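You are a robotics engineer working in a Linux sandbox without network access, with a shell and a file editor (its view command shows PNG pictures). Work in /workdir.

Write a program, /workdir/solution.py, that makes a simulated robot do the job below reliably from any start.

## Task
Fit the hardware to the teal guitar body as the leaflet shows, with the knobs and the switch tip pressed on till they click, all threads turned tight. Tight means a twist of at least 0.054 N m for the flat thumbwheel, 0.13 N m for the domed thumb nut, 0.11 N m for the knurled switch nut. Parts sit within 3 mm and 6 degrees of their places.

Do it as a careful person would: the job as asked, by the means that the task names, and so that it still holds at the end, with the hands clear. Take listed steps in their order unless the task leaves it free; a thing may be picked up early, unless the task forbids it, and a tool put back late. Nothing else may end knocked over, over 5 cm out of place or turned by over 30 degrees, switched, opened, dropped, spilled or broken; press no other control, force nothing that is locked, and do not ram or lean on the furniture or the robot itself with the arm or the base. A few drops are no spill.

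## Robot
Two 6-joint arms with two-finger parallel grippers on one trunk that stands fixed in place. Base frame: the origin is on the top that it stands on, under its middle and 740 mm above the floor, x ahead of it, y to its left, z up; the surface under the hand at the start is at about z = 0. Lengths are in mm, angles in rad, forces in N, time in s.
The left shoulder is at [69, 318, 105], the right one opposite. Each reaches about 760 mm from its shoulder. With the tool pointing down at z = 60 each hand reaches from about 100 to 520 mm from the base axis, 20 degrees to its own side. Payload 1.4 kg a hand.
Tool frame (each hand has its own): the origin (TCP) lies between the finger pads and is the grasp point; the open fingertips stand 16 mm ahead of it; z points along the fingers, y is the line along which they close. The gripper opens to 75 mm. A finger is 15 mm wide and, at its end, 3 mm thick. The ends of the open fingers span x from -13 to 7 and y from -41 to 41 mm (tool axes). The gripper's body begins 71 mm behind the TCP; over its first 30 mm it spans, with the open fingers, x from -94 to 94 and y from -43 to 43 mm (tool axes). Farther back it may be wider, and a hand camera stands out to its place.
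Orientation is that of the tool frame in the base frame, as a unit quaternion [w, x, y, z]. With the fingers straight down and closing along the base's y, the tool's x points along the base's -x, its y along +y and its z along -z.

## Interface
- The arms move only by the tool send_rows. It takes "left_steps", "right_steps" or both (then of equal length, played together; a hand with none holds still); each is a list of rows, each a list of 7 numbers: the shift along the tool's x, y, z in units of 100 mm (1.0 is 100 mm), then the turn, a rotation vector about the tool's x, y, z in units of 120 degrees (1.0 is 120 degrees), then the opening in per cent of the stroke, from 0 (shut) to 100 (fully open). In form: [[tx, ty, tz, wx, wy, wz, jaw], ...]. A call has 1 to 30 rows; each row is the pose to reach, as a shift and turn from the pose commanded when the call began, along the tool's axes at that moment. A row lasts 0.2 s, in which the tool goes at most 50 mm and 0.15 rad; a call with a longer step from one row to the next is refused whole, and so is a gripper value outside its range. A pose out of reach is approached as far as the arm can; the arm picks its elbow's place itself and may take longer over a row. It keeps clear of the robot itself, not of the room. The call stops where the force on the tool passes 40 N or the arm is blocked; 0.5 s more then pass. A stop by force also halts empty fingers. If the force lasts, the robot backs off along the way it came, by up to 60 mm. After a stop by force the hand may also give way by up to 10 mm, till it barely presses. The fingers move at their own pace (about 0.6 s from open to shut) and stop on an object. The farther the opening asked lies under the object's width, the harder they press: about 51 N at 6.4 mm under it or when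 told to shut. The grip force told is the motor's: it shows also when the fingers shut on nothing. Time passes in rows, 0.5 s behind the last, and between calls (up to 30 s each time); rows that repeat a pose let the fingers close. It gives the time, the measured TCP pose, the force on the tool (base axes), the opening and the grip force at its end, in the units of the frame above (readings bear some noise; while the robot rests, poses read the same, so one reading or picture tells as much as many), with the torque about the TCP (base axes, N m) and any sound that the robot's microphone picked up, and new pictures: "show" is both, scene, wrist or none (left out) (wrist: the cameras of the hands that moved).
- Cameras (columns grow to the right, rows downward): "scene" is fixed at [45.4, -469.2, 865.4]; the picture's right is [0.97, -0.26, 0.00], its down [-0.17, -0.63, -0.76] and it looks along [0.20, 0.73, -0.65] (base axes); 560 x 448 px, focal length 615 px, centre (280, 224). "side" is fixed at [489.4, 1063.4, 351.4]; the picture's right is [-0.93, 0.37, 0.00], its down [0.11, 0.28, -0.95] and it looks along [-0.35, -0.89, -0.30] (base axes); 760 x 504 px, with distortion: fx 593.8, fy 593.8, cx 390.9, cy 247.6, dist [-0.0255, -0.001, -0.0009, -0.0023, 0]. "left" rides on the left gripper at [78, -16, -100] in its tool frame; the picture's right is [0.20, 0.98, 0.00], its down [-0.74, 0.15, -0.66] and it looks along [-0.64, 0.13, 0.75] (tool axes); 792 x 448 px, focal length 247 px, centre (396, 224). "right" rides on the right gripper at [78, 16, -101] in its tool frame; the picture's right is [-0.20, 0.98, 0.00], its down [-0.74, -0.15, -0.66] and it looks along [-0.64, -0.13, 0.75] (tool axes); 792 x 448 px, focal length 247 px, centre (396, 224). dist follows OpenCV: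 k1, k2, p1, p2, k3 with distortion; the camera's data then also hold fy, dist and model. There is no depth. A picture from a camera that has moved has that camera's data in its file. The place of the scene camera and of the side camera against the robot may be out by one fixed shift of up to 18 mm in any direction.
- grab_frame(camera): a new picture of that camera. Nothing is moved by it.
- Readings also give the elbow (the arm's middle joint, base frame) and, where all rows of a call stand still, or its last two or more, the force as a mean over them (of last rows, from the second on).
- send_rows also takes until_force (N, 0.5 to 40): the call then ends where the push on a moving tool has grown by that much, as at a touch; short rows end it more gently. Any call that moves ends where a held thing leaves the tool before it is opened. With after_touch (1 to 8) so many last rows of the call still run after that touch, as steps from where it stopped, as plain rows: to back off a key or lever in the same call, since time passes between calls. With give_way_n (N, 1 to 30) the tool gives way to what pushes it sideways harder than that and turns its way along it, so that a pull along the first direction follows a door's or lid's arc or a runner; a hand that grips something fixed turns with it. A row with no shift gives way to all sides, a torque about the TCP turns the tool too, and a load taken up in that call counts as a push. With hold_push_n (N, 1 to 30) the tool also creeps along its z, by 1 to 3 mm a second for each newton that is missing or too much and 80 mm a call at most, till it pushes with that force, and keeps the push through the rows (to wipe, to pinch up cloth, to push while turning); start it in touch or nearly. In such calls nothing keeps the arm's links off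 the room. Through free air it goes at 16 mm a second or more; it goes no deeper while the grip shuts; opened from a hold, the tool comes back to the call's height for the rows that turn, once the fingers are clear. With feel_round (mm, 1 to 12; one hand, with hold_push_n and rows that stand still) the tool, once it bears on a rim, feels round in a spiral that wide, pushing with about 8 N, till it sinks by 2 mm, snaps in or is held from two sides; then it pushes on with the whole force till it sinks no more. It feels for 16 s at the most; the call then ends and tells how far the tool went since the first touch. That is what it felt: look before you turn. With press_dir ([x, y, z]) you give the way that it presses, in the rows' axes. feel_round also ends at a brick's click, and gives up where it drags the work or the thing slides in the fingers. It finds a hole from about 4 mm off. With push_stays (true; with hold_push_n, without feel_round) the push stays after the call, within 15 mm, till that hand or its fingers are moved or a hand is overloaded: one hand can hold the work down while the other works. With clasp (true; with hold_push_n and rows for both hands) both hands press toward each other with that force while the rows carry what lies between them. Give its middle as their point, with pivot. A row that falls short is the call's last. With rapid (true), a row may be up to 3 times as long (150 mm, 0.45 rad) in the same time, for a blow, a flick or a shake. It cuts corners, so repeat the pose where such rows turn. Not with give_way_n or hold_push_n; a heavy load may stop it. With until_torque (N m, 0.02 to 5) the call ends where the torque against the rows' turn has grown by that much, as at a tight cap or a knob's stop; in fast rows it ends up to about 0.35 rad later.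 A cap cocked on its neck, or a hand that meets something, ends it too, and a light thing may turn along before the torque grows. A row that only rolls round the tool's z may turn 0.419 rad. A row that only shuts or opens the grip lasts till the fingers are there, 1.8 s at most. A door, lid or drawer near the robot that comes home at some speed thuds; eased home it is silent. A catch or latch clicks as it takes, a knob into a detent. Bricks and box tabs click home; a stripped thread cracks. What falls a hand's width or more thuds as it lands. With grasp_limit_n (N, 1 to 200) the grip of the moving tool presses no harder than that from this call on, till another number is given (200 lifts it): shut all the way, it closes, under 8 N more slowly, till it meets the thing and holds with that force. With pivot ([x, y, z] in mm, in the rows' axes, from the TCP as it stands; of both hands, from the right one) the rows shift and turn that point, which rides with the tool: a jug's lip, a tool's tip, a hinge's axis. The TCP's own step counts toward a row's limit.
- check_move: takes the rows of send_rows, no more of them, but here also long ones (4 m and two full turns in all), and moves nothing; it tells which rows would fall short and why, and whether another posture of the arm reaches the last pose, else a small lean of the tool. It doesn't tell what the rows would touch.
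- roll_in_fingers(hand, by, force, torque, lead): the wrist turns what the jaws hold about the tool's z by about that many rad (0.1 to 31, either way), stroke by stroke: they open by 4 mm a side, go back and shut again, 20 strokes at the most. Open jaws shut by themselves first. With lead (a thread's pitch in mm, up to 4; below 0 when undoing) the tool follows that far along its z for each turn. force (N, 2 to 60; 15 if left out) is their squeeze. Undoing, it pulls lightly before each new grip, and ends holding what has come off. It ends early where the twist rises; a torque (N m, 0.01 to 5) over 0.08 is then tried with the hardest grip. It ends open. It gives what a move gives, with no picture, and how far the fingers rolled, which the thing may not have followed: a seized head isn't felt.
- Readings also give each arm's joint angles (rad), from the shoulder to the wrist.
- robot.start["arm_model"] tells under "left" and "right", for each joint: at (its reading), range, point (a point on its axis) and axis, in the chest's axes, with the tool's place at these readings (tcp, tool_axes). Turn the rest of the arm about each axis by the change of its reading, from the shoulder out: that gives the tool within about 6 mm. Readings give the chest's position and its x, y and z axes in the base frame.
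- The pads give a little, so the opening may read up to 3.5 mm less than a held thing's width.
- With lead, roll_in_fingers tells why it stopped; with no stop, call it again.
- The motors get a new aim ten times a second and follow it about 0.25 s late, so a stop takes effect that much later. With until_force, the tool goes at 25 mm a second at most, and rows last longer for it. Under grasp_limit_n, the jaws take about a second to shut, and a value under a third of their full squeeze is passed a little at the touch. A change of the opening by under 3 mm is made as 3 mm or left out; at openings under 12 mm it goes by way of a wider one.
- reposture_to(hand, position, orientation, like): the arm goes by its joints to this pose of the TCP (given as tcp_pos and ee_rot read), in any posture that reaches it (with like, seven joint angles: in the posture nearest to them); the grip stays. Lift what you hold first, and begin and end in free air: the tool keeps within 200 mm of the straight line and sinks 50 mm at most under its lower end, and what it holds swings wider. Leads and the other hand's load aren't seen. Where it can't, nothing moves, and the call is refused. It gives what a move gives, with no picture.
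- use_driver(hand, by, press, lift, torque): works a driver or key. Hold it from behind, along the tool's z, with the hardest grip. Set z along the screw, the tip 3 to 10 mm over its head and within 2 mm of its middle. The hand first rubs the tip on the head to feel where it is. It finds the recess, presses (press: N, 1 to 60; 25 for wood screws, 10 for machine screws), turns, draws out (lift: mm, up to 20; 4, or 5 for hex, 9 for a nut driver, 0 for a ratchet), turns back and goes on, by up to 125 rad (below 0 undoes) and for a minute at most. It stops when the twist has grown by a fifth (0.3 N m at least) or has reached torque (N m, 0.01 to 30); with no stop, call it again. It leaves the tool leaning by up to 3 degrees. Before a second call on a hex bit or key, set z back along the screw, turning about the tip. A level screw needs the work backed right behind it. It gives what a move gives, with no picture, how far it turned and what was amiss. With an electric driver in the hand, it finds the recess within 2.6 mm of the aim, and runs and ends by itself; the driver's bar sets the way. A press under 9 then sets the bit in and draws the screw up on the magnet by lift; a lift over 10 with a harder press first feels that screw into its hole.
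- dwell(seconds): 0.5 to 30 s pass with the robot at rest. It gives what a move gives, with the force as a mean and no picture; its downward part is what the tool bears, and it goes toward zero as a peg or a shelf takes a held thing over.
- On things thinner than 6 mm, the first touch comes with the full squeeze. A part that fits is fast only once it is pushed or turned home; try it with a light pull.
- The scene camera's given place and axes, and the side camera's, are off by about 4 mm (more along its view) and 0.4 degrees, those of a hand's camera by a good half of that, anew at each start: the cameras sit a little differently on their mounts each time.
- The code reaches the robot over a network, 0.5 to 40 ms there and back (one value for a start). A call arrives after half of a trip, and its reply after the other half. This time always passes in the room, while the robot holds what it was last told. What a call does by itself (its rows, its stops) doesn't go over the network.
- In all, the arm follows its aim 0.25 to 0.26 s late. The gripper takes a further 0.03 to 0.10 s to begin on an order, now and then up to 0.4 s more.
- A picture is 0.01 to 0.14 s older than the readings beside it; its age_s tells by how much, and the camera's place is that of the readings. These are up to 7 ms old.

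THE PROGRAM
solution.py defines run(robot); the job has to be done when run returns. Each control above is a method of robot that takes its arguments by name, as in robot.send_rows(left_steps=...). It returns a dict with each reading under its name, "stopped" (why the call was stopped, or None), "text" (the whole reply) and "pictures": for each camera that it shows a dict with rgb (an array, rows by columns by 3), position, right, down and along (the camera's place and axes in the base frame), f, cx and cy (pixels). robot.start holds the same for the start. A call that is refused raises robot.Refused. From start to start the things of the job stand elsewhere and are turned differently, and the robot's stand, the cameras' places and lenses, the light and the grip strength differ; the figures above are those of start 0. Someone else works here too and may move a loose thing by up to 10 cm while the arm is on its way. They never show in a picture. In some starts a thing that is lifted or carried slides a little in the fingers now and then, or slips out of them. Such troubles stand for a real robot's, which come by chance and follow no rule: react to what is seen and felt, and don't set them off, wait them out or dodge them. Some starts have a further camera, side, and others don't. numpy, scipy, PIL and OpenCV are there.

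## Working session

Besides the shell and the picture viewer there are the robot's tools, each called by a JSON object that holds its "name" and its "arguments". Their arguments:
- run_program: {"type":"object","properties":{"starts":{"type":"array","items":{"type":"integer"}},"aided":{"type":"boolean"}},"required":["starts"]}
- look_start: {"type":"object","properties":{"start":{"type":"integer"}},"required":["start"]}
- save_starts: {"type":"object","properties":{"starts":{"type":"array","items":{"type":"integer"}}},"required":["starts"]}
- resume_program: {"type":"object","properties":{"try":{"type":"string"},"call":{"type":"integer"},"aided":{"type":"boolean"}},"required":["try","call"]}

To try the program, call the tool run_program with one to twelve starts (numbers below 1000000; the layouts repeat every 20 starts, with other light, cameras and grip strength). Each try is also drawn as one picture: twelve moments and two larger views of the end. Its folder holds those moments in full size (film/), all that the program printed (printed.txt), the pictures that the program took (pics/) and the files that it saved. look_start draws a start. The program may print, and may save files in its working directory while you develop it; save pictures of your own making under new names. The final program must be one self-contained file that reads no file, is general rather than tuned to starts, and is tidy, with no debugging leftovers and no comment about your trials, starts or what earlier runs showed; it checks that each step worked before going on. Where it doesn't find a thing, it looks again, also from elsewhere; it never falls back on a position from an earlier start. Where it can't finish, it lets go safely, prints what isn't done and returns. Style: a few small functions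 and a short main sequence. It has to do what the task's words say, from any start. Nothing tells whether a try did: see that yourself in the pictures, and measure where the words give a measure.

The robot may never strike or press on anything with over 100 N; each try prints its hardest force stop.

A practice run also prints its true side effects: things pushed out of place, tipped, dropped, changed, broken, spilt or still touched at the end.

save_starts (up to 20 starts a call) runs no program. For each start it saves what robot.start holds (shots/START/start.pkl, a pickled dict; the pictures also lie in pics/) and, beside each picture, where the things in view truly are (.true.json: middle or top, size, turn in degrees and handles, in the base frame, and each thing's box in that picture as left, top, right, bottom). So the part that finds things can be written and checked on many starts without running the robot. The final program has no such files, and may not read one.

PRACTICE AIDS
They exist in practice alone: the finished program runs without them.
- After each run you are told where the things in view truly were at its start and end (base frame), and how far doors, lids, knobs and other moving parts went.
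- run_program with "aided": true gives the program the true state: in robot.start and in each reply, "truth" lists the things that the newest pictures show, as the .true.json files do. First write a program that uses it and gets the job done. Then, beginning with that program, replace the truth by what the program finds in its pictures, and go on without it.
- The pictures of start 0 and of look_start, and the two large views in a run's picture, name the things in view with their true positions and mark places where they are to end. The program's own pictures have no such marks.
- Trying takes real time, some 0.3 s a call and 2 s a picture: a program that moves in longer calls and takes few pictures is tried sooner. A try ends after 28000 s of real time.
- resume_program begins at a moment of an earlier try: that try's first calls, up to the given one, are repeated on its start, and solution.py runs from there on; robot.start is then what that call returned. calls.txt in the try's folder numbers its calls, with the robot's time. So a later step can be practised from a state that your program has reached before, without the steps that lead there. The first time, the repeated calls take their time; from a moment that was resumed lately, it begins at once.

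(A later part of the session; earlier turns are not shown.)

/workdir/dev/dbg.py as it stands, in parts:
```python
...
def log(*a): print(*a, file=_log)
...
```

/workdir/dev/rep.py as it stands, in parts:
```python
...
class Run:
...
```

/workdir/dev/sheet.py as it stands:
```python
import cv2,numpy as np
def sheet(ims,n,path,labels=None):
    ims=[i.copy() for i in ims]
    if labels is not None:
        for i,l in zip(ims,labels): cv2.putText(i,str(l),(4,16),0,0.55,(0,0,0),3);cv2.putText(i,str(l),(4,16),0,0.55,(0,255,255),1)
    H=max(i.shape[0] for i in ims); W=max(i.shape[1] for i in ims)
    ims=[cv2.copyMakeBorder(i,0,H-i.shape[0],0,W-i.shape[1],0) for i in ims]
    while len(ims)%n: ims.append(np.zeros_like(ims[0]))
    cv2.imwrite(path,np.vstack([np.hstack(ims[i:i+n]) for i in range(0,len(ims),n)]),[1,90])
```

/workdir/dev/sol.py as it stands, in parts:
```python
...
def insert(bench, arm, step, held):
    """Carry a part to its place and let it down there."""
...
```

View /workdir/view/a.jpg

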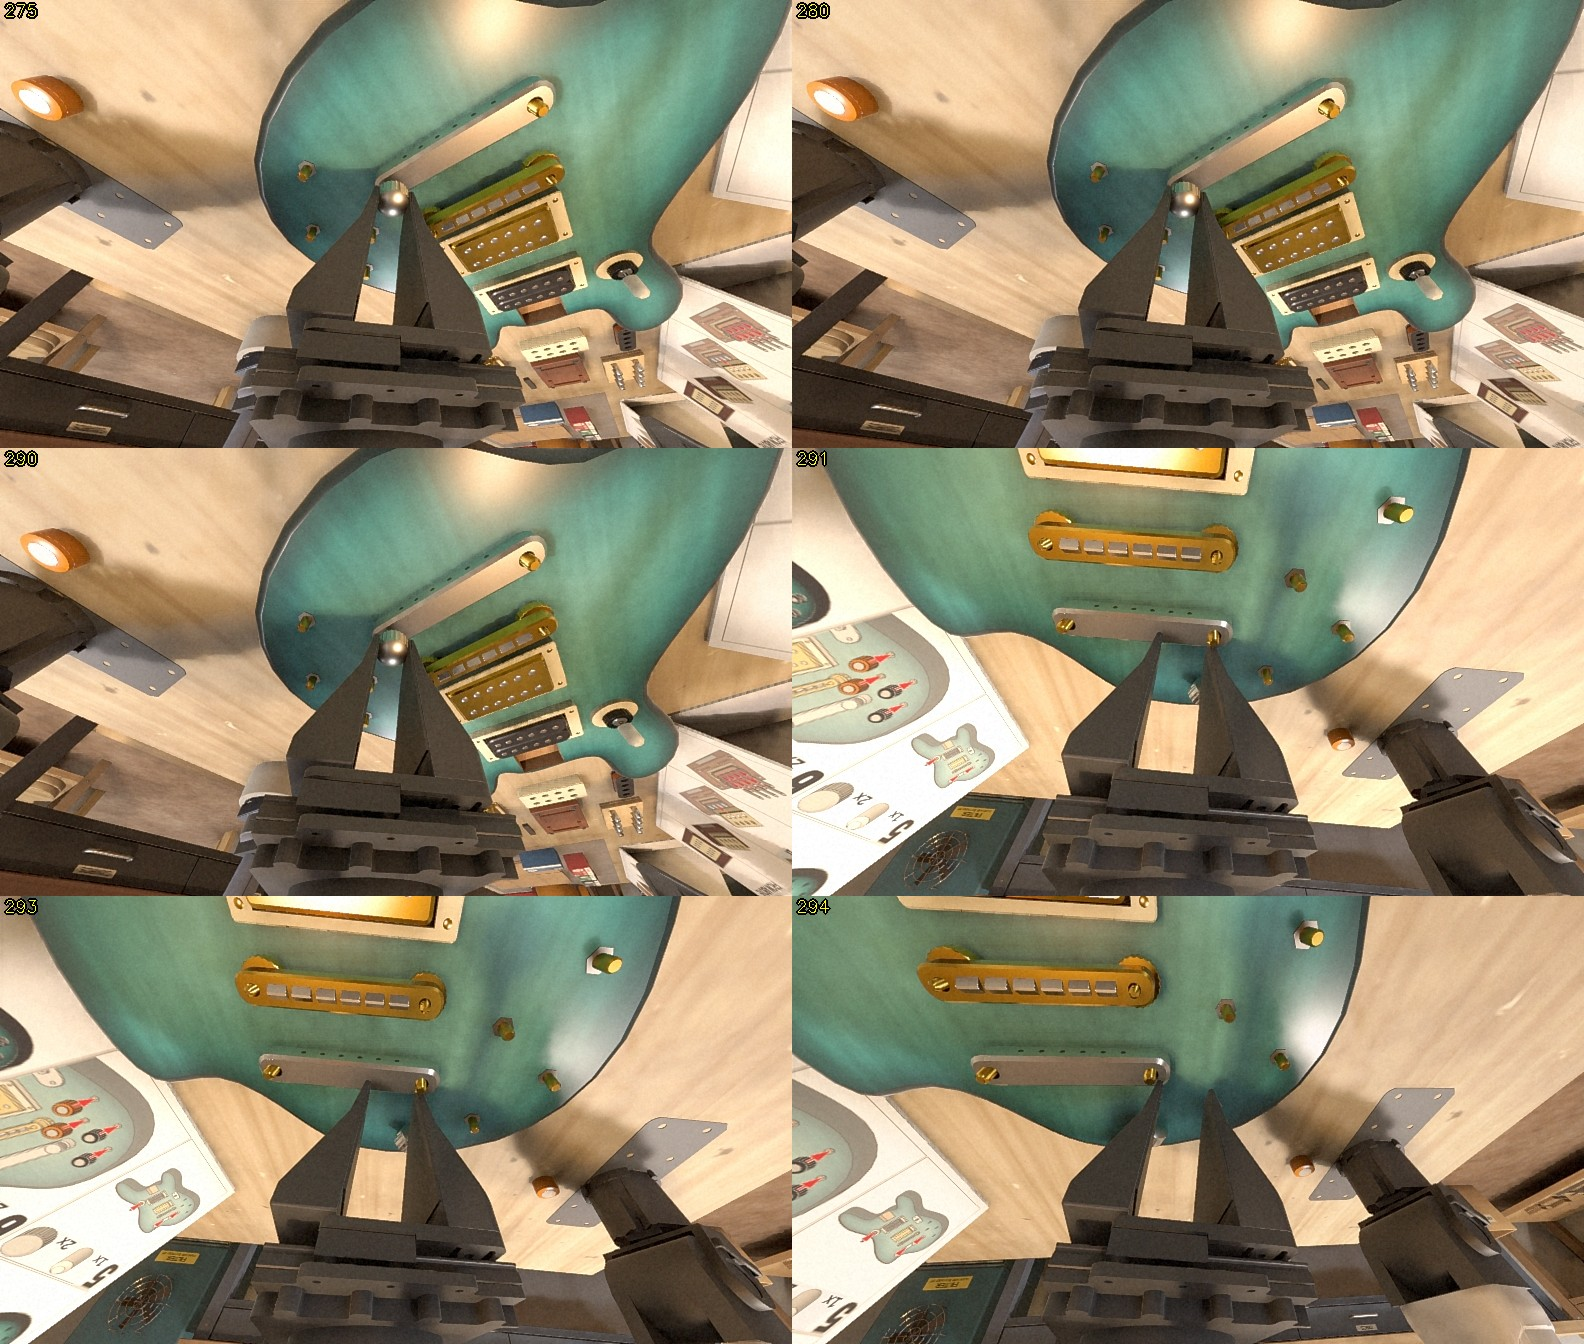

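```bash
cd /workdir; grep -h -A1 'feel_round' runs/*/log.txt | cut -c1-420 | head -40; cd dev; cat > /tmp/a.py <<'E'
import sys; sys.path.insert(0,'/workdir/dev')
from rep import *
R=Run('021_start0')
a=R.arms['right']
print(a.zero,a.pivots,a.axes,a.flange,sep='\n')
E
python3 /tmp/a.py
```

```text
  #79 t=124.5 rows l n=8 {'hold_push_n': 6, 'feel_round': 4} tcp=[269.2, 34.4, 65.7] F=[-2.0, 0.3, 6.9] M=[0.11, -0.06, -0.01] gap=26.3 g=49.7 the left tool went since the first touch: [0.5, 0.5, 0.0]
    at [ 0.99 -3.96 -1.81 -0.67  1.02  0.89]
--
  #173 t=236.6 rows l n=5 {'hold_push_n': 8, 'feel_round': 3} z=83.3 Fz=9.5 gap=19.8 the left tool went since the first touch: [-0.1, -0.2, 0.0]
  [view 11]
--
  #186 t=261.7 rows l n=5 {'hold_push_n': 8, 'feel_round': 4} z=83.3 Fz=8.7 gap=19.8 the left tool went since the first touch: [0.3, 0.1, 0.2]
  [view 17]
--
  #199 t=287.3 rows l n=5 {'hold_push_n': 8, 'feel_round': 4} z=62.7 Fz=9.5 gap=19.8 the left tool went since the first touch: [0.0, 0.1, -1.8]
  [view 23]
--
  #212 t=313.6 rows l n=5 {'hold_push_n': 8, 'feel_round': 8} z=67.9 Fz=-5.7 gap=19.1 the left tool went since the first touch: [0.2, 0.6, 1.6]
  [view 29]
--
  #225 t=338.7 rows l n=5 {'hold_push_n': 8, 'feel_round': 8} z=76.6 Fz=-4.2 gap=3.2 the left tool went since the first touch: [1.4, 7.2, 7.4]
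  [view 35]
--
  #238 t=364.1 rows l n=5 {'hold_push_n': 8, 'feel_round': 4} z=77.7 Fz=-3.9 gap=3.2 the left tool went since the first touch: [-0.4, 0.0, 0.4]
  [view 41]
[0.01 0.46 1.28 1.43 1.57 0.01]
[[  60.1 -300.    64.1]
 [  80.1 -299.9  105. ]
 [ 196.9 -299.2  341.8]
 [ 448.5 -297.7  359.8]
 [ 486.  -297.5  284.7]
 [ 445.6 -297.7  250.5]]
[[ 0.    0.    1.  ]
 [-0.01  1.    0.  ]
 [-0.01  1.    0.  ]
 [-0.01  1.    0.  ]
 [-1.   -0.01  0.03]
 [-0.03  0.   -1.  ]]
[[   1.      0.      0.03  397.59]
 [  -0.      1.     -0.   -297.38]
 [  -0.03    0.      1.    105.71]
 [   0.      0.      0.      1.  ]]
```

```bash
cd /workdir; grep -h -B6 -A3 'left the tool' runs/015*/log.txt | cut -c1-330; awk '/CHECKPOINT 611/{p=1} p' runs/021_start0/log.txt | cut -c1-150 | head -40
```

```text
  #159 t=210.7 rows l n=2  tcp=[269.7, 416.5, 49.1] F=[-0.7, -0.5, -1.3] M=[0.03, 0.02, -0.03] gap=32.4 g=50.9 
  [view 38]
    held [ -1.04  -0.08   0.06  -0.18   0.86 -30.04] like 0.82 sup 0.92
    check every row is in reach
    check every row is in reach
  #163 t=212.6 rows l n=2  tcp=[268.5, 416.1, 126.1] F=[-0.3, -1.1, -1.6] M=[0.0, 0.02, 0.06] gap=32.4 g=51.2 
  #164 t=214.8 rows l n=12  tcp=[246.8, 77.8, 128.2] F=[0.5, 0.5, 0.8] M=[0.04, -0.02, -0.05] gap=0.0 g=36.2 stopped in row 9 (left hand): the held thing left the tool; the commanded pose is now the measured one
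  #165 t=216.5 rows l n=6  tcp=[153.7, -2.7, 31.2] F=[0.7, 1.0, 1.1] M=[-0.01, 0.02, -0.01] gap=0.0 g=35.5 
  #166 t=218.7 rows l n=8 {'hold_push_n': 3} tcp=[153.6, -3.3, 21.3] F=[0.8, -1.0, 3.5] M=[0.05, 0.04, 0.02] gap=0.0 g=35.7 
  #167 t=219.6 rows l n=1  tcp=[159.7, -12.3, 22.5] F=[1.0, -1.5, 3.0] M=[0.12, -0.03, 0.03] gap=43.2 g=0.0 
CHECKPOINT 611 8 switch nut held
  #612 t=732.7 rows r n=1  z=68.3 Fz=0.9 gap=27.4 
  #613 t=733.6 rows r n=2  z=68.6 Fz=1.6 gap=27.4 
  [view 123]
    body [343.98  62.89  44.37  -0.16  -0.2   -0.82] edges 132 sup 0.79
    off [-2.39 -0.88 -1.54]
  #615 t=734.8 rows r n=2  z=69.1 Fz=-0.4 gap=27.4 
  [view 124]
    body [342.56  63.96  43.84  -0.15  -0.12  -0.71] edges 135 sup 0.79
    off [-1.81  0.88 -0.49]
  #617 t=736.0 rows r n=2  z=68.3 Fz=-0.6 gap=27.4 
  [view 125]
    body [342.09  64.38  43.77  -0.11  -0.07  -0.69] edges 129 sup 0.75
    off [-1.76  0.45 -1.36]
  #619 t=737.1 rows r n=2  z=68.2 Fz=-1.0 gap=27.4 
  #620 t=738.0 rows r n=1  z=68.4 Fz=-0.4 gap=18.7 
  #621 t=741.6 rows r n=11 {'until_torque': 0.22600000000000003} z=66.3 Fz=-1.3 gap=18.7 
    turned 73.91155557187619 73.91155557187619 [0.06, -0.04, 0.03] [ 0.42  0.3   4.15  0.03  0.37 74.08]
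  #622 t=742.7 rows r n=1  z=67.0 Fz=0.9 gap=27.7 
  #623 t=745.7 rows r n=12  z=69.0 Fz=0.8 gap=27.7 
  [view 126]
    body [343.33  63.3   44.13  -0.03  -0.07  -1.  ] edges 136 sup 0.79
    off [ 3.03 -1.39 -0.82]
  #625 t=747.1 rows r n=3  z=69.8 Fz=0.0 gap=27.7 
  [view 127]
    body [344.87  62.78  44.43   0.02  -0.2   -1.17] edges 132 sup 0.77
    off [ 2.08 -0.23 -0.42]
  #627 t=748.2 rows r n=2  z=70.3 Fz=-1.3 gap=27.7 
  [view 128]
    body [344.38  63.06  44.29  -0.05  -0.21  -1.11] edges 127 sup 0.71
    off [0.44 0.13 0.51]
  #629 t=749.4 rows r n=1  z=70.4 Fz=0.1 gap=18.4 
  #630 t=752.2 rows r n=11 {'until_torque': 0.22600000000000003} z=68.2 Fz=0.0 gap=18.4 
    turned 74.42721758749393 148.33877315937013 [0.11, -0.1, 0.04] [-0.59  0.03  5.52  0.07  0.41 73.82]
  #631 t=753.3 rows r n=1  z=68.4 Fz=0.0 gap=27.4 
  #632 t=756.3 rows r n=12  z=69.6 Fz=-1.6 gap=27.4 
  [view 129]
    body [343.85  64.06  44.47  -0.08  -0.3   -0.95] edges 130 sup 0.75
    off [-3.15  1.33 -0.27]
  #634 t=757.8 rows r n=3  z=69.9 Fz=-2.1 gap=27.4 
```

```bash
cd /workdir
cat > /tmp/a.py <<'E'
import re,glob,numpy as np
np.set_printoptions(precision=2,suppress=True,linewidth=200)
rows=[]
for f in sorted(glob.glob('/workdir/runs/0{17,18,21}*/log.txt'))+sorted(glob.glob('/workdir/runs/01[78]*/log.txt'))+glob.glob('/workdir/runs/021*/log.txt'):
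    for l in open(f):
        m=re.match(r'\s+off \[(.*)\]',l)
        if m and len(m[1].split())==6: rows.append([float(x) for x in m[1].split()])
r=np.array(rows);print(len(r),r.mean(0),r.std(0));d=np.hypot(r[:,0],r[:,1]);print(np.percentile(d,[25,50,75,90,100]))
E
python3 /tmp/a.py; grep -E 'CHECKPOINT|AT \[|sits' runs/018_start0/log.txt runs/021_start0/log.txt -h | cut -c1-150; cat runs/021_start0/printed.txt | head; python3 -c "
import pickle;print(pickle.load(open('/workdir/runs/021_start0/v275.pkl','rb'))['truth'])"
```

```text
45 [-0.07  0.02  0.1  -0.03  0.02  0.02] [0.76 0.57 0.95 0.23 0.21 0.23]
[0.58 0.73 1.04 1.35 2.13]
CHECKPOINT 52 0 jack plate 
    AT [ 1.    0.13 -0.94  0.33 -0.07 -0.19] in hand [ -0.75  -0.19 -10.08] [  0.25  -0.1  -10.08]
    AT [ 0.99  0.13 -0.84  0.22 -0.25 -0.02] in hand [ -0.73  -0.13 -10.07] [  0.27  -0.04 -10.08]
    AT [-0.67 -0.11  9.52 -0.07 -0.14 -0.1 ] in hand [  0.93  -0.05 -10.08] [  0.28  -0.14 -10.08]
CHECKPOINT 107 0 jack plate held
    sits [  0.01   0.48 -12.44  -0.16  -0.19   0.62] like 0.95
CHECKPOINT 111 1 gold pickup 
    AT [-0.58 -0.37 12.37  0.    0.01  0.1 ] in hand [  0.95  -0.35 -14.76] [  1.54   0.02 -14.76]
CHECKPOINT 143 1 gold pickup held
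    sits [ -0.71   0.56 -11.65  -0.01   0.57   0.08] like 0.88
CHECKPOINT 147 2 black pickup 
    AT [ 0.74 -0.03 11.39  0.3  -0.08  0.11] in hand [  0.31  -0.14 -13.64] [ -0.45  -0.18 -13.64]
CHECKPOINT 179 2 black pickup held
    sits [ -0.57   0.56 -12.91  -0.05   0.4   -0.15] like 0.73
CHECKPOINT 183 4 thumbwheel 
    AT [  0.47  -0.32 -10.01   0.05  -0.08   0.43] in hand [ 0.43 -0.52 -0.  ] [ 0.49  0.03 -0.  ]
CHECKPOINT 224 4 thumbwheel held
    sits [-0.78 -0.99  1.21  0.18 -0.16  0.  ] like 0.63
CHECKPOINT 232 5 thumbwheel 
    sits [ 0.05  0.98  0.22 -0.19  0.01  0.01] like 0.60
CHECKPOINT 279 3 washer 
    AT [ 0.14  0.8  -0.59  0.05  0.27 -0.3 ] in hand [-0.37 -0.01 -0.01] [-1.18 -0.07 -0.01]
CHECKPOINT 345 3 washer held
    sits [-0.2   0.7  -1.68 -0.53 -0.38  0.05] like 0.70
CHECKPOINT 349 5 thumbwheel 
    AT [  0.03  -0.73 -10.67   0.23  -0.14   0.06] in hand [-2.09 -0.6  -0.02] [-1.41 -0.21 -0.02]
CHECKPOINT 381 5 thumbwheel held
    sits [-0.09  0.98  0.19 -0.11 -0.03  0.  ] like 0.42
CHECKPOINT 442 6 ring 
    AT [ 0.27 -0.04 -0.62 -0.17 -0.09 -0.08] in hand [-0.51 -0.26 -0.01] [-0.24 -0.3  -0.01]
CHECKPOINT 472 6 ring held
    sits [-0.97  0.54  0.71  0.32  0.73  0.22] like 0.95
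CHECKPOINT 476 7 ring 
    AT [-1.02 -0.68 -1.26  0.2   0.34 -0.03] in hand [ 0.12 -0.26 -0.  ] [ 1.13  0.43 -0.01]
CHECKPOINT 506 7 ring held
    sits [ 0.57  1.14  0.29  0.01  0.7  -0.19] like 0.96
CHECKPOINT 510 8 switch nut 
    AT [-0.35 -0.46 -9.22  0.09  0.34 -0.25] in hand [ 0.18  0.01 -0.01] [ 0.71 -0.15 -0.01]
    AT [  0.77   0.8  -10.3    0.19  -0.12  -0.14] in hand [ 2.26 -0.59 -0.  ] [ 1.33 -0.07 -0.01]
    AT [-0.21 -0.74 -9.35  0.31  0.12 -0.78] in hand [ 0.55 -0.06 -0.01] [ 1.36 -0.04 -0.01]
    AT [ -0.38  -0.5  -10.31  -0.08   0.34  -0.14] in hand [ 0.9   0.07 -0.  ] [ 1.45 -0.11 -0.01]
CHECKPOINT 611 8 switch nut held
    sits [ 0.19 -0.5   3.74  0.06  0.04 -0.  ] like 0.93
CHECKPOINT 854 9 tailpiece 
    AT [ -0.13  -0.84 -26.95  -0.38   0.08   0.04] in hand [-3.25  0.16 -0.  ] [-3.34 -0.5  -0.01]
    AT [-0.82  0.36 -9.71 -0.09  0.39  0.03] in hand [-2.29 -0.83 -0.  ] [-3.04 -0.46 -0.01]
CHECKPOINT 933 9 tailpiece held
    sits [ 0.13  0.67  0.66  0.21  1.07 -0.07] like 0.91
CHECKPOINT 937 10 bridge 
    AT [  0.09  -0.98 -11.17  -1.41   0.71   0.08] in hand [ 0.21  0.09 -0.02] [ 0.42 -0.62 -0.04]
CHECKPOINT 967 10 bridge held
    sits [0.74 0.23 7.52 0.1  0.42 0.37] like 0.79
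CHECKPOINT 971 11 switch tip 
    AT [  0.59  -0.7  -28.26   0.31   0.1   -0.11] in hand [-0.79 -0.84 -0.03] [-0.13 -0.01 -0.02]
    AT [  0.84   0.67 -22.31   0.41   0.38  -0.37] in hand [ 0.75 -0.77 -0.03] [ 0.    0.05 -0.02]
CHECKPOINT 1054 11 switch tip held
    sits [ 0.14 -0.42 14.61 -0.02 -0.11  0.01] like 0.63
CHECKPOINT 1064 12 domed nut 
    AT [  0.02   0.67 -21.47   0.14  -0.41  -0.14] in hand [-1.18 -0.04 -0.  ] [-1.52 -0.58 -0.  ]
    AT [ -0.79   0.28 -21.46   0.36  -0.45  -0.21] in hand [-1.02  0.38 -0.01] [-0.43 -0.4  -0.  ]
    AT [ -2.05  -0.12 -22.64   0.04   0.47  -0.18] in hand [-1.11  0.53  0.01] [ 0.31 -0.69 -0.  ]
    AT [  1.54   0.86 -23.8   -0.02   0.13   0.07] in hand [ 2.46 -1.1  -0.01] [ 0.72 -0.59 -0.  ]
CHECKPOINT 1130 12 domed nut held
None
```

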